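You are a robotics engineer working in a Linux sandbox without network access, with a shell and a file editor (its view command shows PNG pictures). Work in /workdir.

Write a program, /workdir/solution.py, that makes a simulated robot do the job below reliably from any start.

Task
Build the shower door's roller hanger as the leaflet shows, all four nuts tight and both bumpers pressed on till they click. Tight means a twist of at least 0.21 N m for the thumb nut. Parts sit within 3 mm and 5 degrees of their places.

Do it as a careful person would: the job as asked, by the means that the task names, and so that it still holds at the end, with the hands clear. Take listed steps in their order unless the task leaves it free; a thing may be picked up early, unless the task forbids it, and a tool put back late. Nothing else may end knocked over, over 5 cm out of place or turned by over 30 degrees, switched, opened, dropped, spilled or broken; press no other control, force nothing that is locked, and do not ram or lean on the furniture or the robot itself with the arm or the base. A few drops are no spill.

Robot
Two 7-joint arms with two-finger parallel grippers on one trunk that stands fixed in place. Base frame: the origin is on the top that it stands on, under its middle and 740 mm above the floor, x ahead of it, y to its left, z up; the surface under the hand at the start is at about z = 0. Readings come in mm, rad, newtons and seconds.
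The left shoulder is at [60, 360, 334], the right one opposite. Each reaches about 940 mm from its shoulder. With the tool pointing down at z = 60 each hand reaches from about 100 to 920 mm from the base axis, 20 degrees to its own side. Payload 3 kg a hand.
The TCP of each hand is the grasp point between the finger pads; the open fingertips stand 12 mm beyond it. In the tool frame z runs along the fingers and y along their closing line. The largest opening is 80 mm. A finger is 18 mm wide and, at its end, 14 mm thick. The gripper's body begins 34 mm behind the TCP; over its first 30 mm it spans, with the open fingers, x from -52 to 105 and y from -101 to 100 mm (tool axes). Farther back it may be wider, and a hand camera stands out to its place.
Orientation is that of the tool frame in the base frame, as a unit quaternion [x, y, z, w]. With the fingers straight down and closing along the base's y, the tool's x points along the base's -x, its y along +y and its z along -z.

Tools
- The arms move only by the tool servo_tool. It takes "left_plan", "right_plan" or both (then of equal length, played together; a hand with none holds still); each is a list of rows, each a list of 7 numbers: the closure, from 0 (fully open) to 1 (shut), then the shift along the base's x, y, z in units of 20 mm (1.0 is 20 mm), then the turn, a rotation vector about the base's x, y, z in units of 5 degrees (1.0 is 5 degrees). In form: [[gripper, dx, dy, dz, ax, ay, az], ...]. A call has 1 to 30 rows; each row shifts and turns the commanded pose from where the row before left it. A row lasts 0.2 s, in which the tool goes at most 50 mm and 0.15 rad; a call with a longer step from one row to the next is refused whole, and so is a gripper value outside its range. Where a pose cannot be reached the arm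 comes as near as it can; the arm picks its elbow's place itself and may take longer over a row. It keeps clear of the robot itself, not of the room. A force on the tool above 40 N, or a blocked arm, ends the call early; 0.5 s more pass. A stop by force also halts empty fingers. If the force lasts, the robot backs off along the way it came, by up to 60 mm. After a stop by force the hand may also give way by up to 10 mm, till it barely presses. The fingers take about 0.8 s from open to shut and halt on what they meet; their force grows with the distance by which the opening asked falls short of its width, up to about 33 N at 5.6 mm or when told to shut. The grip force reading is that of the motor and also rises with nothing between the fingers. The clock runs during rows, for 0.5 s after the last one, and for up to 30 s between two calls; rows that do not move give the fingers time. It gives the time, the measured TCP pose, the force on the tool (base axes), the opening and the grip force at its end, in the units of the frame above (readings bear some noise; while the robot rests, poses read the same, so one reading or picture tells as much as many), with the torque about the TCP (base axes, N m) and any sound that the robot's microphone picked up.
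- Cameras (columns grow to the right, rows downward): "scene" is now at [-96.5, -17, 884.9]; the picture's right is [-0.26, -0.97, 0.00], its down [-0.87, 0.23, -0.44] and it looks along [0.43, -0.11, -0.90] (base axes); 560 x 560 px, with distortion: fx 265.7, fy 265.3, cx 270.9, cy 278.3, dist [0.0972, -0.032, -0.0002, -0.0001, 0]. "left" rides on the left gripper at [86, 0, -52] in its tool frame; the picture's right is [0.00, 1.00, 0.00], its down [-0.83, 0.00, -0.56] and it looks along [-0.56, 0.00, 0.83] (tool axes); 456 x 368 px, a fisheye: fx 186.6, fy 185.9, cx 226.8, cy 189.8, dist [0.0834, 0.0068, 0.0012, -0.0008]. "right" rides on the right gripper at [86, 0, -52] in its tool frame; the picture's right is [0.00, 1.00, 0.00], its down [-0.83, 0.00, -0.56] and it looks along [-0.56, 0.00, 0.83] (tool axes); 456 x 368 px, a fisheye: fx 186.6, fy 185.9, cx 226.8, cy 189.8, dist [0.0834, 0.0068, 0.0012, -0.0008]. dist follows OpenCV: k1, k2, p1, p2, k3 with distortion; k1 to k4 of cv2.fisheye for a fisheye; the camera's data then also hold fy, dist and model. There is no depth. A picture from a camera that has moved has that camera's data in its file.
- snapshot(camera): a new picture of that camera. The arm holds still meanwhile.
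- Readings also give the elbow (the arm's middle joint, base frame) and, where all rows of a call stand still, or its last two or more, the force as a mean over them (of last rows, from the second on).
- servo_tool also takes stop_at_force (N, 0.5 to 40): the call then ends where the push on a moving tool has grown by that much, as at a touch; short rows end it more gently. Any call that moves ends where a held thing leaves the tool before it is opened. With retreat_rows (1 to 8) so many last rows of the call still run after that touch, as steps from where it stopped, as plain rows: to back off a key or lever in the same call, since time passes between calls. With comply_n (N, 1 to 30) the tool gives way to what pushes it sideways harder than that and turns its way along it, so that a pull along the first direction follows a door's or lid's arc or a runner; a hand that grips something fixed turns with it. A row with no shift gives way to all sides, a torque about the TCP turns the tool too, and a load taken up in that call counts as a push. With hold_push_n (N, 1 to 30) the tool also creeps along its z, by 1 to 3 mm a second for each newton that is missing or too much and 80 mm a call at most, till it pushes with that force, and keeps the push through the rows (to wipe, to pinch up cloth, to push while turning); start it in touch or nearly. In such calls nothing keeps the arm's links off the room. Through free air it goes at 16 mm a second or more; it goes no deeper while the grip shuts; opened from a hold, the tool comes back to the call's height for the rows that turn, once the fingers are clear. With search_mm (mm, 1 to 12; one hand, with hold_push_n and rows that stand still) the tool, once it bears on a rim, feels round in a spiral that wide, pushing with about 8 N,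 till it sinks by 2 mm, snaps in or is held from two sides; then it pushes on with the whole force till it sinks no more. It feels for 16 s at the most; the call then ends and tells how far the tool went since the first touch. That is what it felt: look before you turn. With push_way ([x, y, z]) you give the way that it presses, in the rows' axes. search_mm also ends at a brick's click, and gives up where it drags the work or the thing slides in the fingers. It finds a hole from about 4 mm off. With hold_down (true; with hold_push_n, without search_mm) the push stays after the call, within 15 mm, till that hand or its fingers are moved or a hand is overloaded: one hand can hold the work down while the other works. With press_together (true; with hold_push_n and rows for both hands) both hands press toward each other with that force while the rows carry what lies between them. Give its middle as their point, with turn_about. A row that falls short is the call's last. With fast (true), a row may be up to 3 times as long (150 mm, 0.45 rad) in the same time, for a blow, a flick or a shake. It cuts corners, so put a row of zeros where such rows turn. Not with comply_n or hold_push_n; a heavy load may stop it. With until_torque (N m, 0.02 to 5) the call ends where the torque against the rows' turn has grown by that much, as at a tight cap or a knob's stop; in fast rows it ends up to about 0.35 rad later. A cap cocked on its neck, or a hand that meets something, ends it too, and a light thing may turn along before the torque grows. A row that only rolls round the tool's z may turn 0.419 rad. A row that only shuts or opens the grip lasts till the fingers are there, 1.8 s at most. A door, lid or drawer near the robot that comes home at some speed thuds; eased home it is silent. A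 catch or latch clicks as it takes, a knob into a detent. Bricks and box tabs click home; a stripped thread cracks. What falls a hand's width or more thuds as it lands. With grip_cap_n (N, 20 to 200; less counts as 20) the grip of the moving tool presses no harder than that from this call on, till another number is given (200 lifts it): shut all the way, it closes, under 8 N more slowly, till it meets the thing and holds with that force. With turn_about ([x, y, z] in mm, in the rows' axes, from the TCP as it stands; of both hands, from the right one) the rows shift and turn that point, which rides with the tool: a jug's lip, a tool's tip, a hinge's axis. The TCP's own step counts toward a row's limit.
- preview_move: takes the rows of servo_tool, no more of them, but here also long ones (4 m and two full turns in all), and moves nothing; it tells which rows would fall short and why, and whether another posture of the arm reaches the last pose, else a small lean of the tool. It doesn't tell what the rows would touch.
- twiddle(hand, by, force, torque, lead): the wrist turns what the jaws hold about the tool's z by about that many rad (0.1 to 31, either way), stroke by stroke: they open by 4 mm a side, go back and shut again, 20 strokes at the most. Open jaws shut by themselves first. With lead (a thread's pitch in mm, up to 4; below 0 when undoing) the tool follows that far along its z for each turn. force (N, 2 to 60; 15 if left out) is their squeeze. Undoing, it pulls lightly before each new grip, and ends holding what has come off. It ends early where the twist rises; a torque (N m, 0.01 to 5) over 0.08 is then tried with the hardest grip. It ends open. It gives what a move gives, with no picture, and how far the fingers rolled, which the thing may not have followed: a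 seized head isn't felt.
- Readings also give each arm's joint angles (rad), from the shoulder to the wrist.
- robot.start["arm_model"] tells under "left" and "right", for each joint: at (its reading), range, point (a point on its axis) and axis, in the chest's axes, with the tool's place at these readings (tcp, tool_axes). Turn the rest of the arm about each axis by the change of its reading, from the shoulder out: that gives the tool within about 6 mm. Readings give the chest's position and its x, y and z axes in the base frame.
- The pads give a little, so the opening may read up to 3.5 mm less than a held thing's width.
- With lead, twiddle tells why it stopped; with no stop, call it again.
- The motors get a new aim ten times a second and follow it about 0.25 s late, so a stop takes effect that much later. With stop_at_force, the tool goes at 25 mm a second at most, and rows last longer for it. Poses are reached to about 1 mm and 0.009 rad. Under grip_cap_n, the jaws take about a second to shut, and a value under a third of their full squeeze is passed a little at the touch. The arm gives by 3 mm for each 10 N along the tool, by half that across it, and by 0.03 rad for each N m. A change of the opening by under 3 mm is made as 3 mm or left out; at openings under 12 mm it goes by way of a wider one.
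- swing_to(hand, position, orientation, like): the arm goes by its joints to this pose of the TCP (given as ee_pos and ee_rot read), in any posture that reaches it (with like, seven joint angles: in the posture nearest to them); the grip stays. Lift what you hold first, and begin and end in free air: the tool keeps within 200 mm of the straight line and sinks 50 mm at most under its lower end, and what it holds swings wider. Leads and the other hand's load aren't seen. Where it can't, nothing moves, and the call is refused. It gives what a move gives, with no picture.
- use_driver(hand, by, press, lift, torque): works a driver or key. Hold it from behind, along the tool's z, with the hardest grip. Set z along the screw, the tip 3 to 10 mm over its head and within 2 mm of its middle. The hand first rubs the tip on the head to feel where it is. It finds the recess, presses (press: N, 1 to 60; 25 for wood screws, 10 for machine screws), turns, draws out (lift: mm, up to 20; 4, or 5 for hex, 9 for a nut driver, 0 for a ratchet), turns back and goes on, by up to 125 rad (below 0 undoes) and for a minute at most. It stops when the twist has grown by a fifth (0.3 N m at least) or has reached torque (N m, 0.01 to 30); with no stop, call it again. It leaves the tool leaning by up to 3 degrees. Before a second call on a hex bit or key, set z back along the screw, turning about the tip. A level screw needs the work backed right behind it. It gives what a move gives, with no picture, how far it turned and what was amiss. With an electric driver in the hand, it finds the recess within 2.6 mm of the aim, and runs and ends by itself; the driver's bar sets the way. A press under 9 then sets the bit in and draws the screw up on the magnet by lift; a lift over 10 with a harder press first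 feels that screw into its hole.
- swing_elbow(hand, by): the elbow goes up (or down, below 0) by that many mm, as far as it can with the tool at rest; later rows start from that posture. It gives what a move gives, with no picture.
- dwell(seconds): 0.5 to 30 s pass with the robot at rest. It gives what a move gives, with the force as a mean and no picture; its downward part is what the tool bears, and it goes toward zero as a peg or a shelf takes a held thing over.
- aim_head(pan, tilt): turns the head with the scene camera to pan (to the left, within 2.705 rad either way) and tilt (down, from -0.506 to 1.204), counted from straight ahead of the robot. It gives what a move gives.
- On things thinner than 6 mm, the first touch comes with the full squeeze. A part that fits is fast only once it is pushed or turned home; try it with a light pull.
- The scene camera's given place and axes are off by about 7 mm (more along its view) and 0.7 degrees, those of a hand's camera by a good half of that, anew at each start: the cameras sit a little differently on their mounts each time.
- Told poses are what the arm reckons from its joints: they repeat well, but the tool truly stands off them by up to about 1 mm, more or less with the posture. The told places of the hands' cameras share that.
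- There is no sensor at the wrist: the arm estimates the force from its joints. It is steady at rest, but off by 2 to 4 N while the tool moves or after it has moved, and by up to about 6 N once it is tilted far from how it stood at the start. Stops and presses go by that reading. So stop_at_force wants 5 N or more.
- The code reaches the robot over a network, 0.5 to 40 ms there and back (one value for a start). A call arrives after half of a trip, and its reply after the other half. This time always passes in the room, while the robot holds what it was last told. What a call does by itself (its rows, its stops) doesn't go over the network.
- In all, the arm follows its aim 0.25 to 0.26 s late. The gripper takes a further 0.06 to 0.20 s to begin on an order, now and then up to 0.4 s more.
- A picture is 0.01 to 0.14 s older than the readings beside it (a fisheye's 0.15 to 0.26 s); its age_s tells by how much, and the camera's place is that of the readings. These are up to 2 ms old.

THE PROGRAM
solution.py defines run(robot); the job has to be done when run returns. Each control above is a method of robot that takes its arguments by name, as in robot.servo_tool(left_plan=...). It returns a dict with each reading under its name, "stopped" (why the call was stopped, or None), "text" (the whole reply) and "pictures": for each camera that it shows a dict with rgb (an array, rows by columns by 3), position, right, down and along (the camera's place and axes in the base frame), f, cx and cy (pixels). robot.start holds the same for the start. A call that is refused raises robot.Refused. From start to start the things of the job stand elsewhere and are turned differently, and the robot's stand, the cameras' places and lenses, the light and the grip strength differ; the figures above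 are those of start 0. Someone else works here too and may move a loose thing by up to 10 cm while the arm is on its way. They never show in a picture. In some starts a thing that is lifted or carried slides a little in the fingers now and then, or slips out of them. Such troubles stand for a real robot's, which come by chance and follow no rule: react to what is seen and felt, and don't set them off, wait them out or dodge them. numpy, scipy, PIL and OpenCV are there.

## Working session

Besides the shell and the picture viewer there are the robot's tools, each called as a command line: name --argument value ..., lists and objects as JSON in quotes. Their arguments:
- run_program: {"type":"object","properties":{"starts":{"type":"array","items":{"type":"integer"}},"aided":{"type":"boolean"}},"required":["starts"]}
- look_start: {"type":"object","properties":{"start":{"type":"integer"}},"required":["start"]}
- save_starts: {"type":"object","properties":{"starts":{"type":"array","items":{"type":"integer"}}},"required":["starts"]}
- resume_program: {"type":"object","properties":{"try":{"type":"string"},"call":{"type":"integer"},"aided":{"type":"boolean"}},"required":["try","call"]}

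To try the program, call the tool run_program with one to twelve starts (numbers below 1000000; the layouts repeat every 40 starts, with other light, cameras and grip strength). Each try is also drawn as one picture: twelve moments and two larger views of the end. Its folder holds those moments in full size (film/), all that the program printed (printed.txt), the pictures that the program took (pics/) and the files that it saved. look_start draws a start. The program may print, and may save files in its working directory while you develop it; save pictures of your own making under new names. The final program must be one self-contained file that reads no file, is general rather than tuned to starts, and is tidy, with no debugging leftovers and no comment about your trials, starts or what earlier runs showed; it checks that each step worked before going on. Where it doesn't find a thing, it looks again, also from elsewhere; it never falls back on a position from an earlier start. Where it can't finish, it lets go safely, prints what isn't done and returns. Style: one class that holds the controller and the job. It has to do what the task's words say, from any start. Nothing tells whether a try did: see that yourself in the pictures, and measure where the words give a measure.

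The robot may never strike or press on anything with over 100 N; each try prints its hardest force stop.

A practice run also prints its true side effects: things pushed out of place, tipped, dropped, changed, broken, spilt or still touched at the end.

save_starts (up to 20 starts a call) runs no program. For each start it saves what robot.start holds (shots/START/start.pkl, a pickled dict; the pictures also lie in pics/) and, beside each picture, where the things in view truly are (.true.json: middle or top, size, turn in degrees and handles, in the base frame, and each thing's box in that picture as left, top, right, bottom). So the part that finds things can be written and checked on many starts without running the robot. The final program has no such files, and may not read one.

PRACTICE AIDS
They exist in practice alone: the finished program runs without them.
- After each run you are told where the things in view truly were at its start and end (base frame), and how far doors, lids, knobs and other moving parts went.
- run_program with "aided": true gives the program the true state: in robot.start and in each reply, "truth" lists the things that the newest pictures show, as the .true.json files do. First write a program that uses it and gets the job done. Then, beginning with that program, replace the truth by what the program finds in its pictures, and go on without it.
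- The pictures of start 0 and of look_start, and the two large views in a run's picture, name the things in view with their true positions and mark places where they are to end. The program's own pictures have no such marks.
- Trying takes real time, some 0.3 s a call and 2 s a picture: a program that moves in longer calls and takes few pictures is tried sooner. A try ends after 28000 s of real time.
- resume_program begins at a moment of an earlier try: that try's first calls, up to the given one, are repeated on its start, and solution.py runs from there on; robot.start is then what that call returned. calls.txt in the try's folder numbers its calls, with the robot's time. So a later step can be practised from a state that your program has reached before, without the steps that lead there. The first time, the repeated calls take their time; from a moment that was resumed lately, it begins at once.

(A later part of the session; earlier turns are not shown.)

```bash
cd /workdir && cat src/d0_look.py
```

```text
    # ------------------------------------------------------------------ looking

    def view_of(self, camera, picture):
        blockers = [np.zeros((0, 4))]
        if camera in HANDS:
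            spheres = hand_spheres(self.opening(camera))[:-6]
            blockers.append(np.c_[self.pose(camera)[:3] + spheres[:, :3] @ self.axes(camera).T, spheres[:, 3] + 2])
        view = remounted(make_view(picture, np.vstack(blockers)), self.camera_error[camera])
        view.camera, view.table = camera, self.table_colour.get(camera)
        return view

    def look(self, camera):
        self.call("dwell", seconds=0.5)
        return self.view_of(camera, self.robot.snapshot(camera=camera)["pictures"][camera])

    def look_from(self, hand, place):
        """A view straight down from this place of the hand's camera, or None if the hand cannot get there."""
        poses = self.poses_at(hand, place, np.arange(24) * 15 * DEG, [20 * DEG])
        poses = shifted(poses, -tool_axes(poses) @ CAMERA_AT)
        opening = self.opening(hand) if self.held else 80
        options = self.options(hand, poses[:, None], opening, self.obstacles(), 0.3 * np.abs(poses[:, 3] - self.pose(hand)[3]))
        return self.look(hand) if options and self.approach(sorted(options, key=lambda option: option.cost)[:4]) else None

    def spot_plate(self, view, centre, reach):
        """Finds the dark plate roughly, anywhere round this centre. The parts that are on it hide some of it."""
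        points, colours = top_view(view, centre, reach, 4, PLATE.top)
        dark = np.clip((view.table[0] - colours[..., 0]) / 0.35 - 1.3, -1, 1) * in_sight(view, points)
        boxes = [(0, 0, 56, 120, 0.5), (70, 0, 12, 120, -0.125), (-70, 0, 12, 120, -0.125),
                 (0, 134, 56, 12, -0.125), (0, -134, 56, 12, -0.125)]
        score, (x, y, yaw) = best_pattern(points, dark, boxes, self.plate[3] + np.arange(-90, 90, 3) * DEG)
        found = score > 0.7 - 0.025 * len(self.done)
        if found:
            self.plate = np.array([x, y, 0, yaw])
        return found

    def spot_leaflet(self, view, trust=1.0):
        """Finds the lower edge of the pale leaflet beyond the plate, and keeps the best of all sightings."""
        points, colours = top_view(view, self.on_plate([220, 0, 0]), 400, 4, LEAFLET.foot)
        pale = np.clip((view.table[1] - colours[..., 1]) / 0.06 - 1, -1, 1) * in_sight(view, points)
        pale[(points - self.plate[:3]) @ heading(self.plate[3]) < 60] = 0
        boxes = [(12, 0, 12, 210, 0.3), (40, 0, 40, 210, 0.2), (-12, 0, 12, 210, -0.3),
                 (25, 230, 25, 15, -0.1), (25, -230, 25, 15, -0.1)]
        score, leaflet = best_pattern(points, pale, boxes, self.plate[3] + np.arange(-15, 16, 1.5) * DEG)
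        if trust * score > self.leaflet_score and (score > 0.6 or self.leaflet is None):
            self.leaflet, self.leaflet_score = leaflet, trust * score

    def get_bearings(self):
        """Finds the plate and the leaflet with the head's camera."""
        picture = self.robot.start["pictures"]["scene"]
        for pan in (0.0, 0.5, -0.5, 0.0, None):
            view = self.view_of("scene", picture)
            view.table = np.median(top_view(view, (280, 0), 200, 4, 0)[1], (0, 1))
            if self.spot_plate(view, (300, 0), 600):
                self.to_wall = heading(self.plate[3])[:2]
                return self.spot_leaflet(view, trust=0.7)
            if pan is None:
                raise Mishap("the hanger plate is not to be seen")
            for hand in HANDS:
                self.move(hand, shifted(self.pose(hand), [0, np.sign(self.shoulder(hand)[1]) * 60, 30]))
            self.call("aim_head", pan=pan, tilt=1.1)
            picture = self.robot.snapshot(camera="scene")["pictures"]["scene"]

    def calibration_options(self, hand, along, turn):
        """Poses that show the plate, best over this spot of its length and with the wrist turned so far."""
        side, options = np.sign(self.shoulder(hand)[1]), []
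        for shift in product((0, 70), (0, -70 * side, -140 * side), (0, 70)):
            place = self.on_plate(np.add([0, side * along, 110], shift))
            poses = self.poses_at(hand, place, np.arange(24) * 15 * DEG, np.array([0, -25, 25]) * DEG)
            sight = unit(np.einsum("ni,nij->nj", self.plate[:3] - poses[:, :3], tool_axes(poses)) - CAMERA_AT)
            extra = (6 * np.abs(poses[:, 3] - self.easy_yaw(hand, place) - side * turn) + np.linalg.norm(shift) / 20
                     + 8 * np.abs(poses[:, 4]) + 40 * np.maximum(np.arccos(sight @ CAMERA_LOOKS) - 35 * DEG, 0))
            options += self.options(hand, poses[:, None], 80, self.obstacles(), extra)
        return options

    def calibrate(self, hand):
        """Works out how the hand's camera really sits, from the plate's outline seen with the wrist turned three ways."""
        views = [self.look(hand) for along, turn in ((70, 1.8), (0, 0.5), (-70, -0.8))
                 if self.approach(self.calibration_options(hand, along, turn))]
        plate = None
        if len(views) > 1:
            border = self.plate[:3] + rim((96, 160), 40, 6)[0] @ turned(self.plate[3]).T
            self.table_colour[hand] = views[0].table = np.median(
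                np.vstack([sample(view.colour, project(view, border))[in_sight(view, border)] for view in views]), 0)
            self.spot_plate(views[0], self.plate, 300)
            plate, self.camera_error[hand] = fit_plate(views, self.plate, np.zeros(7), (20, 12, 6, 3, 2), calibrate=True)
        if plate is None:
            raise Mishap(f"the {hand} hand's camera does not make out the plate")
        self.plate = plate

    def measure_plate(self, view):
        """Measures the plate anew, since it is loose; tells whether it was near where it was thought to be."""
        hiding = [spheres_of(self.seated(seat)) for seat in self.done] + ([spheres_of(self.carried())] if self.held else [])
        view = SimpleNamespace(**{**vars(view), "blockers": np.vstack([view.blockers, *hiding])})
        for reaches in ((4, 2), (18, 10, 5, 3, 2)):
            plate, _ = fit_plate([view], self.plate, self.camera_error[view.camera], reaches)
            if plate is not None:
                self.plate = plate
                return True
        return False

    def find_plate_again(self, hand):
        last_known = self.plate
        for offset in ([0, 0, 300], [-80, 80, 330], [-80, -80, 330]):
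            view = self.look_from(hand, self.on_plate(offset))
            if view and self.spot_plate(view, last_known, 280) and self.measure_plate(view):
                return
            self.plate = last_known
        raise Mishap("the hanger plate is not to be seen")

    def ways_to_lie(self, kind):
        """How such a part may lie: its axes, the yaws to try and the height of what it lies on (None: table or plate)."""
        half_turn = np.arange(0, 360 if kind.one_way else 180, 15) * DEG
        if kind.length:
            ways = [(np.eye(3), np.arange(-3, 4) * DEG)]
        else:
            ways = [(np.eye(3), [0.0])] + [(UPSIDE_DOWN, [0.0])] * kind.one_way + [(kind.on_side, half_turn)] * (kind.height > 5)
        usual = [(*ways[-1 if kind is BUMPER else 0], kind.store)]
        return usual + [(*way, None) for way in ways] * (kind.name in self.astray)

    def parts_in(self, view, kind, centre, reach):
        """The loose parts of this kind that the view shows round this centre."""
        found = []
        taken = [prism_of(self.seated(seat)) for seat in self.done]
        for axes, yaws, floor in self.ways_to_lie(kind):
            height = half_height(kind, axes)
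            for x, y, yaw in blobs(view, kind, centre, reach, (floor or 0) + 1.5 * height):
                on_plate = prism_distance(np.array([x, y, 0]), self.plate_prism())[0] < 0
                place = np.array([x, y, height + (PLATE.top * on_plate if floor is None else floor)])
                border = place * [1, 1, 0] + (rim((90, 36), 20, 6)[0] @ turned(yaw).T if kind.length else circle(kind.radius + 14)[0])
                clear = bare(colours_at(view, border)) | (prism_distance(border, self.plate_prism())[:, 0] < 3)
                if (np.linalg.norm(place[:2] - centre[:2]) > reach or not in_sight(view, place[None])[0]
                        or on_plate and floor is not None or clear.mean() < (0.0 if floor else 0.55)
                        or self.room_distance(place) < 0 or prism_distance(place, self.robot_prisms()[0]).min() < 5):
                    continue
                thing = home_in(view, kind, place, turned(yaw) @ axes, LEVEL, 8 if len(yaws) == 1 else 6, UP, yaws)
                if self.credible(view, thing) and prism_distance(thing.place * [1, 1, 0], taken).min(initial=99) > 6:
                    found.append(thing)
        return found

    def least_score(self, thing):
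        """How well a picture's edges must follow the part's. Brass mirrors the table; so does a nut on its edge,
        but beside other things so faint a match may be theirs."""
        kind = thing.kind
        if kind is NUT and not standing(thing) and prism_distance(thing.place * [1, 1, 0], self.obstacles(without=kind)[1:]).min() > 18:
            return 0.29
        return 0.3 if kind is BUSH else 0.44 if kind is WASHER else 0.37

    def credible(self, view, thing):
        """Whether the colour and the hole bear out what the edges suggest; notes which end of a bumper is the open one."""
        kind = thing.kind
        depth, facing = hole_depth(view, thing)
        thing.distance = np.linalg.norm(thing.place - view.place)
        if kind.blind and abs(facing) > 0.3:
            thing.sure_of_ends = abs(facing) * 150 / thing.distance
            if (depth > 0.4) == (facing > 0):
                thing.axes = thing.axes @ UPSIDE_DOWN
        holed = depth > 0.3 or abs(facing) < 0.5 or kind not in (NUT, ROLLER, BAR) or not standing(thing)
        whole = in_sight(view, thing.place + kind.points @ thing.axes.T).mean() > 0.8
        return (thing.score > self.least_score(thing) and holed and whole
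                and tinted(colours_at(view, skin(thing)), kind).mean() > (0.3 if kind is BUSH else 0.7))

    def update_map(self, view):
        """Brings the list of loose parts up to date with all that this view shows."""
        centre, reach = (view.place + self.pose(view.camera)[:3]) / 2, min(1.2 * view.place[2] + 60, 330)
        fresh = []
        for kind in KINDS:
            if self.wanted(kind):
                fresh += self.parts_in(view, kind, centre, reach)
        for thing, laid in product(fresh, self.laid_nuts):
            if np.linalg.norm(thing.place - laid.place) < 40:
                thing.axes, thing.sure_of_ends = self.surer_ends(thing, laid)
        kept = []
        for thing in sorted(fresh, key=self.merit, reverse=True):
            rivals = [old for old in self.things if self.merit(old) > self.merit(thing)
                      and (old.kind is not thing.kind or standing(old) != standing(thing))]
            if not any(self.overlap(thing, other) for other in kept + rivals):
                kept.append(thing)
        for old in self.things:
            new = next((thing for thing in kept if self.overlap(thing, old)), None)
            if new is None:
                patch = skin(old)
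                gone = in_sight(view, patch).all() and np.linalg.norm((old.place - centre)[:2]) < reach
                if not (gone and bare(colours_at(view, patch)).mean() > 0.6 > tinted(colours_at(view, patch), old.kind).mean()):
                    kept.append(old)
            elif old.askew or new.distance > 1.3 * old.distance and np.linalg.norm((new.place - old.place)[:2]) < 6:
                old.axes, old.sure_of_ends = self.surer_ends(old, new)
                kept = [thing for thing in kept if thing is not new] + [old]
            else:
                new.axes, new.sure_of_ends = self.surer_ends(new, old)
        self.things = kept
        spots = np.round(top_view(view, np.round(view.place / 40) * 40, 200, 40, 0)[0].reshape(-1, 3))
        patches = spots[:, None] + np.vstack([circle(15)[0], circle(40)[0]])
        self.bare_spots |= set(map(tuple, spots[(bare(colours_at(view, patches)) & in_sight(view, patches)).mean(1) > 0.9]))

    def surplus(self, thing):
        """Whether all parts of its kind are known to be elsewhere."""
        return sum(not self.overlap(other, thing) for other in self.loose(thing.kind)) >= self.wanted(thing.kind)

    def merit(self, thing):
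        """Of two readings of the same patch, the one with more merit is believed."""
        return thing.score + 0.01 * thing.kind.radius - 0.12 * self.surplus(thing)

    def seen_again(self, old, view):
        """The nearest part of this one's kind after a close look at it. Bare metal may mirror any colour, so the
        right edges in the right place are enough, unless something else fits about as well."""
        self.things = [thing for thing in self.things if thing is not old]
        self.update_map(view)
        by_edges = home_in(view, old.kind, old.place, old.axes, LEVEL, 5, UP, np.arange(-2, 3) * 4 * DEG)
        rivals = [thing for thing in self.things if self.overlap(thing, old) and self.merit(thing) > self.merit(by_edges) - 0.08]
        if by_edges.score > 1.08 * self.least_score(by_edges) and not rivals:
            self.enter(by_edges)
        return min(self.loose(old.kind), key=lambda thing: np.linalg.norm(thing.place - old.place), default=None)

    @staticmethod
    def overlap(one, other):
        return min(prism_distance(a.place * [1, 1, 0], prism_of(b))[0] for a, b in ((one, other), (other, one))) < 4

    @staticmethod
    def surer_ends(thing, other):
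        """The part's axes, turned end for end if another sighting of it knows better which end is which."""
        agreement = thing.axes[:, 2] @ other.axes[:, 2]
        if other.kind is not thing.kind or thing.kind is BUSH or other.sure_of_ends < thing.sure_of_ends or abs(agreement) < 0.7:
            return thing.axes, thing.sure_of_ends
        return thing.axes if agreement > 0 else thing.axes @ UPSIDE_DOWN, other.sure_of_ends

    def loose(self, kind):
        return [thing for thing in self.things if thing.kind is kind]

    def enter(self, thing):
        """Puts the part on the list in place of whatever was thought to lie there."""
        self.things = [other for other in self.things if not self.overlap(other, thing)] + [thing]

    def wanted(self, kind):
        """How many parts of this kind are neither on the plate nor in a hand."""
        return kind.count - sum(seat.kind is kind for seat in self.done) - bool(self.held and self.held.kind is kind)

    def missing(self, kind):
        return len(self.loose(kind)) < self.wanted(kind)

    def all_found(self):
        return not any(map(self.missing, KINDS))

    def survey(self, hand, centre, enough, height=260, own_side=False, looks=60):
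        """Looks down from one place after another, outward from the centre, till enough has been found."""
        x, y = np.mgrid[-160:700:40, -720:721:40]
        unseen = np.c_[x.ravel(), y.ravel(), np.zeros(x.size)]
        unseen = unseen[(self.room_distance(unseen) > 0) & (prism_distance(unseen, self.robot_prisms()[0]).min(1) > 0)]
        if own_side:
            unseen = unseen[unseen[:, 1] * np.sign(self.shoulder(hand)[1]) > -60]
        places = unseen[(unseen[:, 0] % 80 == 0) & (unseen[:, 1] % 80 == 0)] + UP * height
        places = places[(self.room_distance(places) > 60) & (prism_distance(places, self.robot_prisms()[0]).min(1) > 70)]
        while not enough() and len(places) and looks:
            worth = np.exp(-(np.linalg.norm(unseen[:, :2] - centre[:2], axis=1) / 350) ** 2) + 0.02
            gains = (np.linalg.norm(places[:, None, :2] - unseen[:, :2], axis=-1) < 0.75 * height) @ worth
            if gains.max() < (2.0 if own_side else 0.2):
                break
            place, places = places[gains.argmax()], np.delete(places, gains.argmax(), 0)
            view = self.look_from(hand, place)
            if view:
                looks -= 1
                self.spot_leaflet(view)
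                self.update_map(view)
                near = np.linalg.norm(unseen[:, :2] - view.place[:2], axis=1) < 0.9 * height
                unseen = unseen[~(near & in_sight(view, unseen[:, None] + circle(25)[0]).all(1))]

    def inspect(self, kind, centre, least=0.29):
        """Looks for a lost part from three sides of this place, since it may have come to lie askew."""
        prisms, views = self.obstacles(), []
        for bearing in self.random.uniform(0, TAU) + np.array([0, 120, 240, 60, 180, 300]) * DEG:
            view = len(views) < 3 and self.look_from(min(HANDS, key=self.parked), np.r_[centre[:2], 190] + 80 * heading(bearing))
            if view:
                views.append(view)
                self.update_map(view)
        if len(views) < 2:
            return
        places, axes = guesses(views, kind, centre, prisms, self.random)
        free = np.minimum(self.room_distance(places), prism_distance(places, self.robot_prisms()[0]).min(1)) > 15
        found = fit_freely([left_over(view, kind, prisms) for view in views], kind, places[free], axes[free], prisms, self.random)
        self.note("free fit", kind.name, found.place, found.axes[:, 2], found.score)
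        seen_so = any(np.linalg.norm(thing.place - found.place) < 3.5 and abs(thing.axes[:, 2] @ found.axes[:, 2]) > 0.98
                      for thing in self.loose(kind))
        if found.score > (least if self.missing(kind) else 0.35) and not seen_so:
            self.enter(found)

    def note_stands(self):
        """The block with the pegs under the washers, and the rest under the strips."""
        for parts, half, top in ((self.loose(WASHER), (55, 20), 8), (self.loose(GASKET) + self.loose(BAR), (60, 30), 12)):
            if len(parts) == 2:
                x, y, _ = parts[0].place - parts[1].place
                self.stands.append(prism((parts[0].place + parts[1].place) / 2, np.arctan2(y, x), half, 0, top))
        self.stands += [prism(thing.place, 0, (0, 0), 8.5, WASHER.store, 8) for thing in self.loose(WASHER)]
```

```bash
cd /workdir && cat src/e0_handle.py
```

```text
    # ------------------------------------------------------------------ taking and moving parts

    def carried(self):
        """The held part in the base frame."""
        hand = self.held.hand
        return make_thing(self.held.kind, self.pose(hand)[:3] + self.axes(hand) @ self.held.place, self.axes(hand) @ self.held.axes)

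    def grip_poses(self, hand, thing, yaws, leans):
        """Poses that take the part between the pads; a lying bush is taken past its flange."""
        kind = thing.kind
        poses = self.poses_at(hand, thing.place, yaws, leans)
        bottom = thing.place[2] - half_height(kind, thing.axes)
        if thing.askew:
            prisms = self.obstacles()
            floor = prisms[beneath(thing, prisms), -1].max(initial=max(bottom - 1.5, 0))
            poses[:, 2] = np.maximum(poses[:, 2], floor + lowest_tcp(poses[:, 4]))
            return poses
        if kind.one_way and not standing(thing):
            poses[across(thing, poses), :3] += (8 if kind is BUSH else -2) * thing.axes[:, 2]
        height = np.where(poses[:, 4] == 0, kind.grip, 0.6 * kind.height) if standing(thing) else kind.radius
        lowest = lowest_tcp(poses[:, 4]) + (3 if kind is BUSH and upright(thing) else -1.7 * (bottom > 10))
        poses[:, 2] = bottom + np.maximum(height, lowest)
        return poses

    def grips(self, hands, thing, leans, straits=False):
        """Ways to grip the part. In straits: any yaw, a narrower opening, with the very fingertips or a strip off its middle."""
        kind = thing.kind
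        step = 180 if kind.length else 7.5 if straits else 15 if standing(thing) or thing.askew else 180
        opening = widest(thing) + 8 if straits else min(widest(thing), 2 * kind.radius) + 16
        offsets = (0,) if not straits else (0, 15, -15, 30, -30) if kind.length else (0, 4, 8)
        rises = (0, 2.5, 5) if straits and thing.askew else (0,)
        options = []
        for hand in hands:
            square = self.grip_poses(hand, thing, yaw_of(thing) + np.arange(0, 360, step) * DEG, leans)
            for off, rise in product(offsets, rises):
                poses = shifted(square, off * (thing.axes[:, 0] if kind.length else hand_side(square)) + rise * UP)
                extra = 0.2 * np.abs(poses[:, 3] - self.pose(hand)[3]) + 0.5 * abs(off) + 3 * rise + self.lean_cost(thing, poses)
                options += self.options(hand, np.stack([backed(poses, LOOK_BACK), poses], 1), opening,
                                        self.obstacles(around=thing), extra, 8.0 * straits, thing)
        return options

    @staticmethod
    def lean_cost(thing, poses):
        """Parts are best taken from above, unless a lean leaves the wrist room to tip one over that is not upright."""
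        from_above, square = 2 * np.abs(poses[:, 4]), across(thing, poses)
        if upright(thing) or thing.askew:
            return from_above + 3 * ~square
        down, up = poses[:, 4] - LEANS[0], LEANS[-1] - poses[:, 4]
        if sided(thing.kind) and not standing(thing):
            toward_top = -tool_axes(poses)[..., 1] @ np.cross(thing.axes[:, 2], UP)
            short = np.arccos(thing.axes[2, 2]) - np.where(toward_top > 0, down, up)
        else:
            short = TAU / 4 - np.maximum(down, up)
        enough = short < steady_within(thing.kind, standing(thing)) - DEG
        return np.where(square & enough, 6 * short, 20 + from_above + 3 * ~square)

    def drags(self, thing):
        """Ways to draw the part toward a leaning hand, with the shut fingertips on its top."""
        options = []
        for hand in HANDS:
            poses = self.poses_at(hand, np.r_[thing.place[:2], prism_of(thing)[-1]], np.arange(48) * 7.5 * DEG, STEEP_LEANS)
            poses = shifted(by_fingertips(poses), 0.3 * thing.kind.width * standing(thing) * hand_side(poses))
            moves = np.stack([backed(poses, LOOK_BACK), poses, shifted(poses, 45 * hand_side(poses))], 1)
            options += self.options(hand, moves, 0, self.obstacles(around=thing), daring=8.0, thing=thing)
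        return options

    def seat_options(self, hand, seat, lean, without=None):
        """Ways to bring a part over its seat and down, best with the plate's near end in view and room to turn."""
        kind, goal = seat.kind, self.seated(seat)
        poses = self.grip_poses(hand, goal, yaw_of(goal) + np.arange(0, 360, 180 if kind.length else 15) * DEG, [lean])
        moves = np.stack([shifted(poses, UP * (TRAVEL_Z - poses[:, 2:3])), poses], 1)
        hides_end = np.maximum(np.sin(poses[:, 3] - self.plate[3]) * np.sign(seat.middle[1]) - 0.3, 0)
        options = self.options(hand, moves, kind.width + 10, self.obstacles(goal, without),
                               5 * hides_end + 0.2 * np.abs(poses[:, 3] - self.pose(hand)[3]))
        yaws = np.array([option.stops[1, 3] for option in options])
        for option in options if kind is NUT else ():
            option.cost -= 0.7 * np.sum(np.abs(yaws - option.stops[1, 3]) < 0.85)
        return options

    def choose_hands(self, seat):
        """Settles which hands are to serve the seat and with what lean. A nut needs an upright hand with room to turn."""
        for lean in [0.0] if seat.kind is NUT else sorted(LEANS[1:-2], key=abs):
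            room = {hand: len(self.seat_options(hand, seat, lean, without=seat.kind)) for hand in HANDS}
            needed = min(max(room.values()), 12 if seat.kind is NUT else 1 if seat.kind.length else 2)
            if needed:
                self.seat_hands, self.seat_lean = [hand for hand in HANDS if room[hand] >= needed], lean
                return
        raise Mishap(f"no hand reaches the seat of the {seat.name}")

    def plans_to_take(self, things):
        """Lists of options, from the handiest on. A part that has fallen on the plate comes first."""
        on_plate = [thing for thing in things if prism_distance(thing.place * [1, 1, 0], self.plate_prism())[0] < 0]
        for group in (on_plate, things):
            yield [grip for thing in filter(upright, group) for grip in self.grips(self.seat_hands, thing, [self.seat_lean])]
            yield [grip for thing in group for grip in self.grips(HANDS, thing, LEANS)]
            yield [grip for thing in group for grip in self.grips(HANDS, thing, np.union1d(LEANS, STEEP_LEANS), True)]
        yield [drag for thing in things for drag in self.drags(thing)]

    def find(self, kind):
        """The loose parts of this kind. Looks round for one that was lost, and searches the table if none is known;
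        the longer that takes, the fainter a sighting will do."""
        centre = self.last_seen.get(kind.name, self.plate[:3])
        if kind.name in self.last_seen and self.missing(kind):
            self.inspect(kind, centre)
        for height, least in ((230, 0.29), (290, 0.24), (190, 0.17)):
            for place in (self.plate[:3], centre):
                if kind.name in self.astray and not self.loose(kind):
                    self.inspect(kind, place, least)
            for hand in sorted(HANDS, key=self.parked):
                self.survey(hand, centre, lambda: self.loose(kind), height)
            if self.loose(kind):
                return self.loose(kind)
            self.astray.add(kind.name)
        raise Mishap(f"no {kind.name} is to be seen")

    def pick(self, kind):
        """Grips a part of this kind, after a close look at it, and lifts it."""
        for _ in range(8):
            option = next(filter(None, map(self.approach, self.plans_to_take(self.find(kind)))), None)
            if option is None:
                self.things = [thing for thing in self.things if thing.kind is not kind]
                raise Mishap(f"no {kind.name} can be reached")
            hand, old = option.hand, option.thing
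            thing = old if old.askew else self.seen_again(old, self.look(hand))
            if thing is None or np.linalg.norm(thing.place - old.place) > 8:
                self.things = [other for other in self.things if not self.overlap(other, old)]
                self.lose(kind, old.place)
                continue
            thing.axes, thing.sure_of_ends = self.surer_ends(thing, old)
            turn = 0.0 if standing(thing) and not kind.length else wrap(yaw_of(thing) - yaw_of(old), TAU / 2)
            if abs(turn) > 0.25 or thing.axes[:, 2] @ old.axes[:, 2] < 0.7:
                continue
            if option.opening:
                self.seize(hand, thing, option.stops[1] + np.r_[thing.place - old.place, turn, 0])
                return self.lift(hand)
            self.drag(hand, thing, *shifted(option.stops[1:], thing.place - old.place))
        raise Mishap(f"the {kind.name} is not where it was seen")

    def lose(self, kind, place):
        """From now on a part of this kind may lie any way up; it is to be looked for round this place first."""
        self.astray.add(kind.name)
        self.last_seen[kind.name] = place

    def settle(self, hand, goal):
        """Brings the tool to the goal as closely as the arm can."""
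        for _ in range(3):
            error = self.pose(hand) - goal
            if np.linalg.norm(error[:2]) < 0.3 and abs(error[2]) < 0.6 and np.abs(error[3:]).max() < 0.006:
                break
            self.move(hand, goal, still=1)

    def drag(self, hand, thing, start, end):
        self.move(hand, shifted(start, 8 * UP), step=20)
        depth = half_height(thing.kind, thing.axes) if thing.askew else 3
        self.glide(hand, shifted(start, -depth * UP), step=2, stop_at_force=6)
        pressing = shifted(self.pose(hand), -1.5 * UP)
        self.glide(hand, pressing, shifted(pressing, end[:3] - start[:3]), step=5)
        self.move(hand, shifted(self.pose(hand), 8 * UP), backed(end, LOOK_BACK), step=15)
        self.things = [other for other in self.things if other is not thing]
        self.lose(thing.kind, thing.place)
        self.update_map(self.look(hand))

    def seize(self, hand, thing, pose):
        kind = thing.kind
        square = across(thing, pose)
        least = max((kind.width if square and not thing.askew else min(kind.width, kind.height)) - 5, 1)
        self.move(hand, backed(pose, 28), step=20)
        self.settle(hand, backed(pose, 28))
        for _ in range(2):
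            if not self.glide(hand, pose, step=4, stop_at_force=8)["stopped"]:
                break
        self.things = [other for other in self.things if other is not thing]
        if np.linalg.norm(self.pose(hand)[:3] - pose[:3]) > 3:
            self.lose(kind, thing.place)
            raise Mishap(f"the fingers do not get down round the {kind.name}")
        self.grip(hand, 0)
        if not least < self.opening(hand) < max(widest(thing), kind.width) + 2:
            self.lose(kind, thing.place)
            raise Mishap(f"the fingers did not close on the {kind.name}")
        self.laid_nuts = [laid for laid in self.laid_nuts if kind is not NUT or np.linalg.norm(thing.place - laid.place) > 40]
        place = (thing.place - self.pose(hand)[:3]) @ self.axes(hand) * [1, 0, 1]
        axes = self.axes(hand).T @ thing.axes
        self.held = SimpleNamespace(kind=kind, hand=hand, place=place, least=least, doubtful=thing.askew,
                                    axes=tipped(np.arctan2(axes[0, 2], axes[2, 2])) if square else axes)

    def lift(self, hand):
        clear = shifted(self.pose(hand), 14 * UP)
        self.move(hand, clear, raised(clear, TRAVEL_Z), step=20)

    def check_hold(self, view):
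        """Makes sure that the part has not tipped between the fingers."""
        part, axes = self.carried(), self.axes(self.held.hand)
        straight, best = (home_in(view, part.kind, part.place, part.axes, axes.T[::2], 4, axes[:, 1], angles)
                          for angles in ([0.0], np.arange(-45, 46, 5) * DEG))
        self.note("hold", straight.score, best.score)
        if best.score > max(straight.score + 0.18, 0.4):
            self.held.axes, self.held.doubtful = axes.T @ best.axes, True
            raise Mishap(f"the {part.kind.name} has tipped between the fingers")

    def held_tilt(self, leans):
        """The angle between the held part's bore and the vertical, for each of these leans."""
        upward = tool_axes(np.c_[np.zeros((len(leans), 4)), leans])[:, 2] @ self.held.axes[:, 2]
        return np.arccos(np.clip(upward if sided(self.held.kind) else np.abs(upward), -1, 1))

    def room_round(self, thing):
        """The gap between the part's outline and all else; none where the table was not seen to be bare."""
        line = spheres_of(thing)[:, :3] * [1, 1, 0]
        known = set(map(tuple, np.round(line / 40) * 40)) <= self.bare_spots
        return known * min(prism_distance(line, self.obstacles()).min(), self.room_distance(line).min() - 30) - thing.kind.radius

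    def free_spots(self, hand):
        """Bare places on the table before the robot with room round them, the handiest first."""
        spots = np.array([spot for spot in self.bare_spots if spot[0] > self.shoulder(hand)[0]])
        room = np.minimum.reduce([prism_distance(spots, self.obstacles()).min(1), self.room_distance(spots) - 50,
                                  prism_distance(spots, self.robot_prisms()[0]).min(1) - 70])
        strain = {either: np.maximum(np.abs(np.linalg.norm((spots - self.shoulder(either))[:, :2], axis=1) - 470) - 120, 0)
                  for either in HANDS}
        costs = (np.maximum(80 - room, 0) + strain[hand] / 2 + np.min([strain[either] for either in self.seat_hands], 0)
                 + np.linalg.norm(spots - self.pose(hand)[:3], axis=1) / 20 + np.linalg.norm(spots - self.plate[:3], axis=1) / 15)
        return spots[room > 30][np.argsort(costs[room > 30])]

    def resting_options(self, spot):
        """Ways to set the held part down here: upright if the wrist can tip it so far, else on its side or other end."""
        held, options = self.held, []
        leans = np.linspace(LEANS[0], LEANS[-1], 42)
        for quarters in range(1 if held.kind.length else 3 if sided(held.kind) else 2):
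            misses = np.abs(self.held_tilt(leans) - quarters * TAU / 4)
            best = np.argmin(misses + 0.05 * np.abs(leans))
            steady = misses[best] < steady_within(held.kind, quarters == 1)
            if steady or held.doubtful:
                poses = self.poses_at(held.hand, spot, np.arange(12) * 30 * DEG, [leans[best]])
                axes = tool_axes(poses)
                poses = shifted(poses, UP * half_height(held.kind, axes @ held.axes)[:, None] - axes @ held.place)
                poses[:, 2] = np.maximum(poses[:, 2], lowest_tcp(poses[:, 4]))
                extra = 30 * quarters + 90 * (not steady) + 0.2 * np.abs(poses[:, 3] - self.pose(held.hand)[3])
                options += self.options(held.hand, np.stack([shifted(poses, 45 * UP), poses], 1),
                                        self.opening(held.hand) + 16, self.obstacles(), extra)
        for option in options:
            axes = tool_axes(option.stops[1]) @ held.axes
            option.thing = make_thing(held.kind, spot + UP * half_height(held.kind, axes), axes)
        return [option for option in options if self.room_round(option.thing) > 16]

    def handy_resting_options(self):
        """Ways to set the held part down, weighed by how well it can be taken from there for its seat or to tip it."""
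        options = []
        usable = filter(None, map(self.resting_options, self.free_spots(self.held.hand)))
        for rank, options_there in enumerate(islice(usable, 14)):
            for option in options_there:
                option.cost += 0.2 * rank
                options.append(option)
        weighed, good = [], 0
        for option in sorted(options, key=lambda option: option.cost):
            hands, leans = (self.seat_hands, [self.seat_lean]) if upright(option.thing) else (HANDS, STEEP_LEANS[:-1])
            again = np.mean(sorted([grip.cost for grip in self.grips(hands, option.thing, leans)] + [25, 25])[:2])
            option.cost += again
            weighed.append(option)
            good += again < 10
            if good == 6 or len(weighed) == 80:
                break
        return weighed

    def set_down(self):
        """Puts the held part on a free spot where it is easy to take again."""
        hand, kind = self.held.hand, self.held.kind
        for _ in range(4):
            option = self.approach(self.handy_resting_options())
            if option is None:
                break
            view = self.look(hand)
            view.blockers = np.vstack([view.blockers, spheres_of(self.carried())])
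            self.update_map(view)
            if self.room_round(option.thing) < 12:
                continue
            self.move(hand, shifted(option.stops[1], 16 * UP), step=20)
            self.glide(hand, option.stops[1], step=3, stop_at_force=6)
            on_edge = self.opening(hand) < kind.width - 10 and kind.height < kind.width / 4
            self.release(16)
            if on_edge:
                self.topple(hand, kind)
            self.move(hand, backed(self.pose(hand), LOOK_BACK), step=15)
            self.lose(kind, option.thing.place)
            if kind is NUT:
                option.thing.sure_of_ends = 1.0
                self.laid_nuts.append(option.thing)
            self.update_map(self.look(hand))
            return
        raise Mishap(f"there is no free spot for the {kind.name}")

    def topple(self, hand, kind):
        """Pushes over the flat part that stands on its edge between the open fingers."""
        high = self.pose(hand)
        high[2] = 0.65 * kind.width + lowest_tcp(high[4])
        self.glide(hand, high, shifted(high, (8 + kind.width / 2) * tool_axes(high)[:, 1]), step=5, stop_at_force=10)

    def release(self, wider):
        hand, self.held = self.held.hand, None
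        self.grip(hand, self.opening(hand) + wider)

    def take(self, kind):
        """Gets a part into a hand as its seat needs it; first sets it down elsewhere, or tips it over, if need be."""
        for _ in range(6):
            if not self.held:
                self.pick(kind)
            if self.held.hand in self.seat_hands and self.held_tilt([self.seat_lean])[0] < 3 * DEG and not self.held.doubtful:
                return
            self.set_down()
        raise Mishap(f"the {kind.name} cannot be taken upright")
```

```bash
cd /workdir && cat src/f0_job.py src/y0_run.py src/z_debug.py
```

```text
    # ------------------------------------------------------------------ the job

    def over_seat(self, seat, pose):
        """The pose, corrected so that the held part is just where it is to sit."""
        goal = self.seated(seat)
        pose = np.array(pose)
        if seat.kind.length:
            pose[3] += wrap(yaw_of(goal) - pose[3], TAU / 2)
        pose[:3] = goal.place - tool_axes(pose) @ self.held.place
        return pose

    def face_seat(self, seat, hands):
        """Brings a hand over the seat and measures the plate from there, or else from higher up.
        Returns the option taken and the view."""
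        just_found = False
        for _ in range(3):
            option = self.approach([option for hand in hands for option in self.seat_options(hand, seat, self.seat_lean)])
            if option is None:
                raise Mishap(f"the hand does not get to the seat of the {seat.name}")
            view, expected = self.look(option.hand), self.seated(seat).place
            if self.held:
                self.check_hold(view)
            if not (self.measure_plate(view) or just_found):
                self.find_plate_again(option.hand)
                just_found = True
            elif np.linalg.norm(self.seated(seat).place - expected) < 8:
                return option, view
        raise Mishap("the hanger plate is not where it was seen")

    def lower(self, seat, pose):
        """Lowers the held part over its stud. If it lands on the stud's end it was well off, if on the shoulder under
        the thread only a little: each try goes to where the stud most likely is after the tries before."""
        hand, kind = self.held.hand, seat.kind
        entered = seat.on_end - 2.2 if kind is NUT else 5 if kind is BUMPER else 8.5
        last = 1.5 if kind.length else 0.5
        offsets = np.mgrid[-3:3.1:0.2, -3:3.1:0.2, 0:1].reshape(3, -1).T
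        apart = np.linalg.norm(offsets[:, None] - offsets, axis=-1)
        slides_on, meets_end = np.interp(apart, [0.3, 0.9], [0.92, 0]), np.interp(apart, [0.9, 1.7], [0.04, 0.92])
        odds = np.exp(-np.sum((offsets - [0.2, 0, 0]) ** 2, 1) / 2)
        for _ in range(18):
            best = np.argmax(slides_on @ odds)
            aim = shifted(pose, turned(pose[3]) @ offsets[best])
            self.glide(hand, shifted(aim, UP * (seat.on_end + 4)), step=15)
            self.settle(hand, shifted(aim, UP * (seat.on_end + 4)))
            self.glide(hand, shifted(aim, last * UP), step=3, stop_at_force=11 if kind is BUMPER else 6)
            height = self.pose(hand)[2] - pose[2]
            self.note("lower", seat.name, offsets[best, 0], offsets[best, 1], height, seat.on_end)
            if kind is NUT and height < 3:
                self.reject_nut(self.held)
            if height < entered:
                if kind is not NUT and height > last + 1.5:
                    self.glide(hand, shifted(aim, last * UP), step=1.5, stop_at_force=10)
                return aim
            odds *= 1 - slides_on[best]
            if seat.on_end > THREAD + 5:
                odds *= meets_end[best] if height > seat.on_end - 6 else 1 - meets_end[best]
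        self.held.doubtful = True
        raise Mishap(f"the {seat.name} does not go on")

    def reject_nut(self, held):
        """Keeps hold of a nut that slides freely on its stud, so that it is lifted off and turned over."""
        self.held, held.axes = held, held.axes @ UPSIDE_DOWN
        raise Mishap("the nut does not catch the thread, it is upside down")

    def push(self, hand, pose, force):
        """Pushes down toward this pose till the force has grown by so much; tells whether something clicked."""
        reply = self.glide(hand, shifted(pose, -force / 2.5 * UP), step=1.5, stop_at_force=force)
        self.note("push", force, self.pose(hand)[2] - pose[2], reply.get("heard"))
        return any(sound in reply["text"] for sound in ("snap", "click"))

    def press_home(self, hand, seat, pose):
        """Presses the bumper on in the grip and then, if it has not clicked, with the shut fingertips on its top."""
        if self.push(hand, pose, 25):
            return
        on_top = by_fingertips(np.r_[self.seated(seat).place + UP * BUMPER.height / 2, pose[3:]])
        self.grip(hand, BUMPER.width + 10)
        self.move(hand, shifted(pose, UP * (seat.on_end + 22)), shifted(on_top, UP * (seat.on_end + 6)), step=15)
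        self.grip(hand, 0)
        if not self.push(hand, on_top, 34) and self.pose(hand)[2] - on_top[2] > 1:
            raise Mishap(f"the {seat.name} did not click")

    def turning_range(self, hand, pose, seat):
        """The widest span of yaws, round this pose's, through which the hand can turn over the seat."""
        steps = np.arange(-28, 29)
        poses = pose + np.outer(0.2 * steps, [0, 0, 0, 1, 0])
        costs = self.costs(hand, poses[:, None], NUT.width + 8, self.obstacles(around=self.seated(seat)), daring=5.0)
        blocked = steps[np.isinf(costs) | (np.abs(poses[:, 3] - self.easy_yaw(hand, pose)) > 2.55)]
        low, high = blocked[blocked < 0].max(initial=-29) + 1, blocked[blocked > 0].min(initial=29) - 1
        if high - low < 4:
            raise Mishap(f"there is no room to turn the {seat.name}")
        return pose[3] + 0.2 * low, pose[3] + 0.2 * high

    def roll(self, hand, start, end):
        """Turns the tool about its own axis as from one pose to the other, and returns how far it turned."""
        before = self.pose(hand)[3]
        count = max(1, int(np.ceil(abs(end[3] - start[3]) / 0.4)))
        self.play(hand, self.rows_through(hand, np.linspace(start, end, count + 1)[1:], start))
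        return abs(self.pose(hand)[3] - before)

    def screw_down(self, held, seat, pose):
        """Turns the nut clockwise in long strokes, following its thread, till it stands the twist that makes it tight."""
        hand = held.hand
        low, high = self.turning_range(hand, pose, seat)
        start, turn = self.pose(hand)[2], 0.0
        due = max(start - pose[2], 0) / PITCH * TAU + 3
        spins_on_seat = start - pose[2] < 2.5

        def at(yaw, turn):
            return np.r_[pose[:2], max(start - turn * PITCH / TAU, pose[2]), yaw, pose[4]]

        def wind_to(yaw):
            """Turns the open fingers round the nut, keeping them centred on it."""
            now = self.pose(hand)[3]
            if np.linalg.norm(self.pose(hand)[:3] - at(now, turn)[:3]) > 2:
                self.settle(hand, at(now, turn))
            self.roll(hand, at(now, turn), at(yaw, turn))
            if np.linalg.norm(self.pose(hand)[:3] - at(yaw, turn)[:3]) > 1:
                self.settle(hand, at(yaw, turn))

        while turn < due + 20 and self.opening(hand) > NUT.width - 5:
            yaw = self.pose(hand)[3]
            stroke = min(max(due - turn, 2), max(yaw - low, 0))
            turn += max(self.roll(hand, at(yaw, turn), at(yaw - stroke, turn + stroke)), 0.1)
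            self.note("stroke", stroke, turn, due, self.pose(hand)[:3] - pose[:3], self.reading[hand + "_wrist_force"])
            self.grip(hand, NUT.width + 10)
            if turn > due - 0.2:
                wind_to(np.clip(self.pose(hand)[3], min(low + 1.2, high), max(high - 0.5, low + 0.6)))
                reply = self.call("twiddle", hand=hand, by=0.6, force=60, torque=TIGHT, lead=PITCH)
                self.note("twiddle", reply["stopped"], reply.get("fingers rolled"), reply.get("strokes"), self.pose(hand)[:3] - pose[:3])
                self.set_opening(hand, self.opening(hand))
                if "torque asked" in (reply["stopped"] or ""):
                    return
                spins_on_seat &= not reply["stopped"]
            wind_to(min(high, low + max(due - turn, 2)))
            self.grip(hand, 0)
        if spins_on_seat and self.opening(hand) > NUT.width - 5:
            self.reject_nut(held)
        raise Mishap(f"the {seat.name} does not tighten")

    def height_on_stud(self, seat, view):
        """How far above its seat the view shows the part on its stud, or None if it shows no such part there."""
        part = self.seated(seat)
        offsets = np.mgrid[-0.8:0.9:0.8, -0.8:0.9:0.8, -1:seat.on_end + 1:0.5].reshape(3, -1).T
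        scores = edge_match(view, seat.kind, part.place + offsets, part.axes) - (0.01 if seat.kind.length else 0.002) * offsets[:, 2]
        part.place = part.place + offsets[scores.argmax()]
        tint = tinted(colours_at(view, skin(part)), seat.kind).mean()
        self.note("on stud", seat.name, scores.max(), offsets[scores.argmax()], tint)
        return offsets[scores.argmax(), 2] if scores.max() + 0.1 * tint > seat.least_match else None

    def fasten(self, seat, pose):
        """Takes the held part, which is on its stud, all the way home, lets go of it and makes sure that it sits there."""
        held, hand, self.held = self.held, self.held.hand, None
        if seat.kind is NUT:
            self.screw_down(held, seat, pose)
        elif seat.kind is BUMPER:
            self.press_home(hand, seat, pose)
        if 3 < self.opening(hand) < seat.kind.width + 5:
            self.grip(hand, seat.kind.width + 9)
        self.move(hand, shifted(self.pose(hand), UP * (TRAVEL_Z - self.pose(hand)[2])), step=20)
        view = self.look(hand)
        self.measure_plate(view)
        height = self.height_on_stud(seat, view)
        if height is None or height > SEEN_SEATED:
            raise Mishap(f"the {seat.name} is not seen in its seat")

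    def resume(self, seat):
        """After a mishap the part may be on its stud already: finishes it if so, and tells whether it was."""
        for _ in range(2):
            option, view = self.face_seat(seat, self.seat_hands)
            height, part = self.height_on_stud(seat, view), self.seated(seat)
            if height is None:
                continue
            if height > SEEN_SEATED or seat.kind in (NUT, BUMPER):
                pose = self.grip_poses(option.hand, part, option.stops[1, 3:4], [self.seat_lean])[0]
                part.place = part.place + UP * height
                self.seize(option.hand, part, shifted(pose, UP * height))
                if seat.kind not in (NUT, BUMPER):
                    self.glide(option.hand, shifted(pose, UP), step=1.5, stop_at_force=10)
                self.fasten(seat, pose)
            return True
        self.begun = None
        self.lose(seat.kind, self.seated(seat).place)
        return False

    def mount(self, seat):
        self.choose_hands(seat)
        if self.begun is seat and not self.held and self.resume(seat):
            return
        self.take(seat.kind)
        option, _ = self.face_seat(seat, [self.held.hand])
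        self.begun = seat
        self.fasten(seat, self.lower(seat, self.over_seat(seat, option.stops[1])))

    def recover(self):
        """After a mishap: opens the fingers that carry nothing and lifts the hands clear."""
        for hand in HANDS:
            if not (self.held and self.held.hand == hand) and self.opening(hand) < 60:
                self.grip(hand, self.opening(hand) + 10)
            if self.pose(hand)[2] < TRAVEL_Z - 5:
                self.lift(hand)

    def persist(self, step, *arguments):
        """Tries a step, and again after each mishap as long as that seems safe."""
        for hand in HANDS:
            self.visited[hand].clear()
        for attempt in range(10):
            try:
                if attempt:
                    self.recover()
                return step(*arguments)
            except (Mishap, self.robot.Refused) as mishap:
                print(f"Trouble: {mishap}.")
                if self.knocks > 4:
                    break
        raise Mishap("a step failed again and again")

    def withdraw(self):
        """Puts down what a hand still holds and takes both hands out of the way."""
        if self.held:
            hand = self.held.hand
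            try:
                self.set_down()
            except Mishap:
                if self.held:
                    self.glide(hand, self.pose(hand) * [1, 1, 0, 1, 1], step=5, stop_at_force=6)
                    self.release(12)
        self.recover()
        for hand in HANDS:
            self.park(hand)

    def build(self):
        try:
            for hand in HANDS:
                self.move(hand, raised(self.pose(hand), LEAFLET.top + 70))
            self.get_bearings()
            self.choose_park_poses()
            for hand in HANDS:
                self.persist(self.calibrate, hand)
                self.persist(self.survey, hand, self.plate[:3], self.all_found, 260, True)
            self.note_stands()
            for seat in SEATS:
                self.persist(self.mount, seat)
                self.done.append(seat)
            print("The roller hanger is built.")
        except (Mishap, self.robot.Refused) as mishap:
            print(f"Giving up: {mishap}. Not done: " + ", ".join(seat.name for seat in SEATS[len(self.done):]) + ".")
        if self.park_poses:
            try:
                self.withdraw()
            except (Mishap, self.robot.Refused) as mishap:
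                print(f"The hands are not out of the way: {mishap}.")

    def note(self, *words):
        pass


def run(robot):
    HangerBuilder(robot).build()


import pickle,time,traceback,sys
np.set_printoptions(suppress=True,linewidth=200,precision=2)
NAMES={'axle bush':'bush','door roller':'roller','thick washer':'washer','thumb nut':'nut','pane sleeve':'sleeve','end bumper':'bumper','gasket strip':'gasket','clamp bar':'clamp bar'}
CAP=2600; DROP=0
class Spy:
    def __init__(s,robot,log): s.r=robot; s.start=robot.start; s.Refused=robot.Refused; s.log=log; s.n=0; s.prev=0; s.last=None; s.t=0
    def __getattr__(s,name):
        def f(**k):
            s.n+=1
            if s.t>CAP: raise TimeoutError('cap')
            try: r=getattr(s.r,name)(**k)
            except s.Refused as e: s.log('REFUSED',name,str(e)[:200]); raise
            s.t=r.get('t',s.t)
            if name=='preview_move':
                s.prev+=1
                if 'fall short' in r['text']: s.log('  preview',list(k)[0][:5],r['text'][:170].replace('\n',' '))
            elif name=='snapshot': s.last=r
            else:
                if name[:5]=='swing': s.log(name,k['hand'],r[k['hand']+'_elbow'],r['stopped'])
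                if r.get('stopped') and not('until_torque' in k or 'stop_at_force' in k and 'as was asked' in r['stopped']): s.log('STOPPED',name,r['stopped'][:100],'t',r['t'],*([r[h+k] for h in HANDS for k in ('_ee_pos','_wrist_force','_elbow')] if name!='twiddle' else []))
                if 'heard' in r['text']: s.log('SOUND',[l for l in r['text'].split('\n') if 'heard' in l])
            return r
        return f
class Debug(HangerBuilder):
    def __init__(s,robot):
        s.f=open('log.txt','w'); s.k=0; s.dropped=set(); s.recent=[]; s.rng=np.random.default_rng(int(abs(sum(robot.start['left_ee_pos'])*10+robot.start['pictures']['scene']['f']*1000))); super().__init__(Spy(robot,s.note))
    def note(s,*w):
        print('%.0f #%d'%(s.reading['t'],s.robot.n),*[round(float(x),2) if isinstance(x,(float,np.floating)) else x for x in w],file=s.f,flush=True)
    def look(s,c):
        v=super().look(c); r=s.robot.last; s.k+=1; who=sys._getframe(1).f_code.co_name; v.k=s.k; v.truth=r.get('truth') or []; s.recent=s.recent[-2:]+[v]
        flat=lambda t:None if t is None else {k:(x.name if k=='kind' else x) for k,x in vars(t).items()}
        pickle.dump(dict(pictures={c:r['pictures'][c]},truth=v.truth,reading={k:x for k,x in s.reading.items() if k.startswith(c) or k=='t'},err=s.camera_error[c],table=v.table,plate=s.plate,leaflet=s.leaflet,held=flat(s.held),done=len(s.done),who=who,astray=set(s.astray),stands=s.stands,things=[flat(t) for t in s.things]),open('v%03d_%s.pkl'%(s.k,who),'wb'))
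        if s.held and v.truth:
            C=s.carried(); T=[t for t in v.truth if NAMES.get(t['name'])==C.kind.name]
            if T: t=min(T,key=lambda t:np.linalg.norm(t['centre']-C.place)); s.note('  v%d'%s.k,who,'in hand: truth-belief (tool)',(t['centre']-C.place)@s.axes(c),'tilt',t['tilt'])
        return v
    def update_map(s,v):
        t0=time.process_time(); super().update_map(v)
        s.note('  v%d map'%v.k,v.place.round(),' '.join('%s%d'%(k.name[:3],len(s.loose(k))) for k in KINDS),'cpu',time.process_time()-t0)
    def calibrate(s,h): super().calibrate(h); s.note('cal',h,s.camera_error[h],s.plate)
    def seize(s,h,t,p):
        s.note('seize',h,t.kind.name,t.place,'axis',t.axes[:,2],'score',getattr(t,'score',0),'yaw/lean',p[3:]/DEG,'askew'*t.askew)
        try: super().seize(h,t,p)
        finally: s.note('  width',s.opening(h),s.held and s.held.place,s.pose(h)[2]-p[2])
    def drag(s,h,t,a,b): s.note('drag',h,t.kind.name,a,b); super().drag(h,t,a,b)
    def choose_hands(s,seat): super().choose_hands(seat); (len(s.seat_hands)<2 or s.seat_lean) and s.note('  hands',s.seat_hands,s.seat_lean/DEG)
    def face_seat(s,seat,hands):
        r=super().face_seat(seat,hands)
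        if DROP and s.held and seat.name not in s.dropped and s.rng.random()<(0.5 if seat.kind is BUSH else 1):
            s.dropped.add(seat.name); h=s.held.hand; kind=s.held.kind
            for _ in range(6):
                t=s.seated(seat).place+s.rng.normal(size=3)*12 if s.rng.random()<0.35 else s.on_plate([s.rng.uniform(-58,58),s.rng.uniform(-120,120)*(0.6 if kind.length else 1),0])
                p=s.pose(h); p[:2]=t[:2]; p[3]+=s.rng.normal()*0.25
                if s.travel(h,[p],s.opening(h),False): break
            s.note('TESTDROP',kind.name,(s.pose(h)[:3]-s.plate[:3])@turned(s.plate[3])); s.release(20); s.call('dwell',seconds=1); s.lose(kind,s.pose(h)[:3]); raise Mishap('test drop')
        return r
    def inspect(s,kind,centre,*a):
        k0=s.k; super().inspect(kind,centre,*a); seen=[]
        for v in s.recent[-(s.k-k0):] if s.k>k0 else []:
            for t in v.truth:
                c=np.array(t['centre'])
                if NAMES.get(t['name'])!=kind.name or np.linalg.norm((c-centre)[:2])>200 or any(np.linalg.norm(c-x)<4 for x in seen) or any(np.linalg.norm(s.seated(d).place-c)<5 for d in s.done if d.kind is kind): continue
                seen.append(c); n=min(s.loose(kind),key=lambda x:np.linalg.norm(x.place-c),default=None); e=999 if n is None else np.linalg.norm(n.place-c)
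                s.note('INSPECT v%d-%d'%(k0+1,s.k),kind.name,'true on plate',((c-s.plate*[1,1,0,0]@np.eye(4)[:,:3])@turned(s.plate[3])).round(),'tilt',t['tilt'],'err',e,n is not None and ('askew' if n.askew else 'plain','%.0f'%np.degrees(np.arccos(np.clip(n.axes[2,2],-1,1))),round(float(n.score),2)))
                if e>6 and s.k-k0>1 and DROP and s.missing(kind):
                    f=fit_freely(s.recent[-(s.k-k0):],kind,c+s.rng.normal(size=(20000,3)),Rotation.random(20000).as_matrix(),np.array([s.plate_prism()]),s.rng)
                    s.note('  INJECT',f.place-c,f.axes[:,2],f.score); s.things=[x for x in s.things if not s.overlap(x,f)]+[f]
    def set_down(s): s.note('set_down'); super().set_down()
    def mount(s,seat):
        s.note('=====',seat.name)
        try: super().mount(seat)
        except Mishap as e: s.note('MISHAP',e); raise
def run(robot):
    global print
    b=Debug(robot)
    if DROP:
        import builtins
        print=lambda *w,**k: None if 'test drop' in str(w[0]) else builtins.print(*w,**k)
    try: b.build()
    except TimeoutError: print('CAP at',SEATS[len(b.done)].name)
    except Exception: print(traceback.format_exc()[-600:]); b.note(traceback.format_exc())
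    print('t',b.reading['t'],'calls',b.robot.n,'previews',b.robot.prev,'looks',b.k,'cpu',round(time.process_time()))
```

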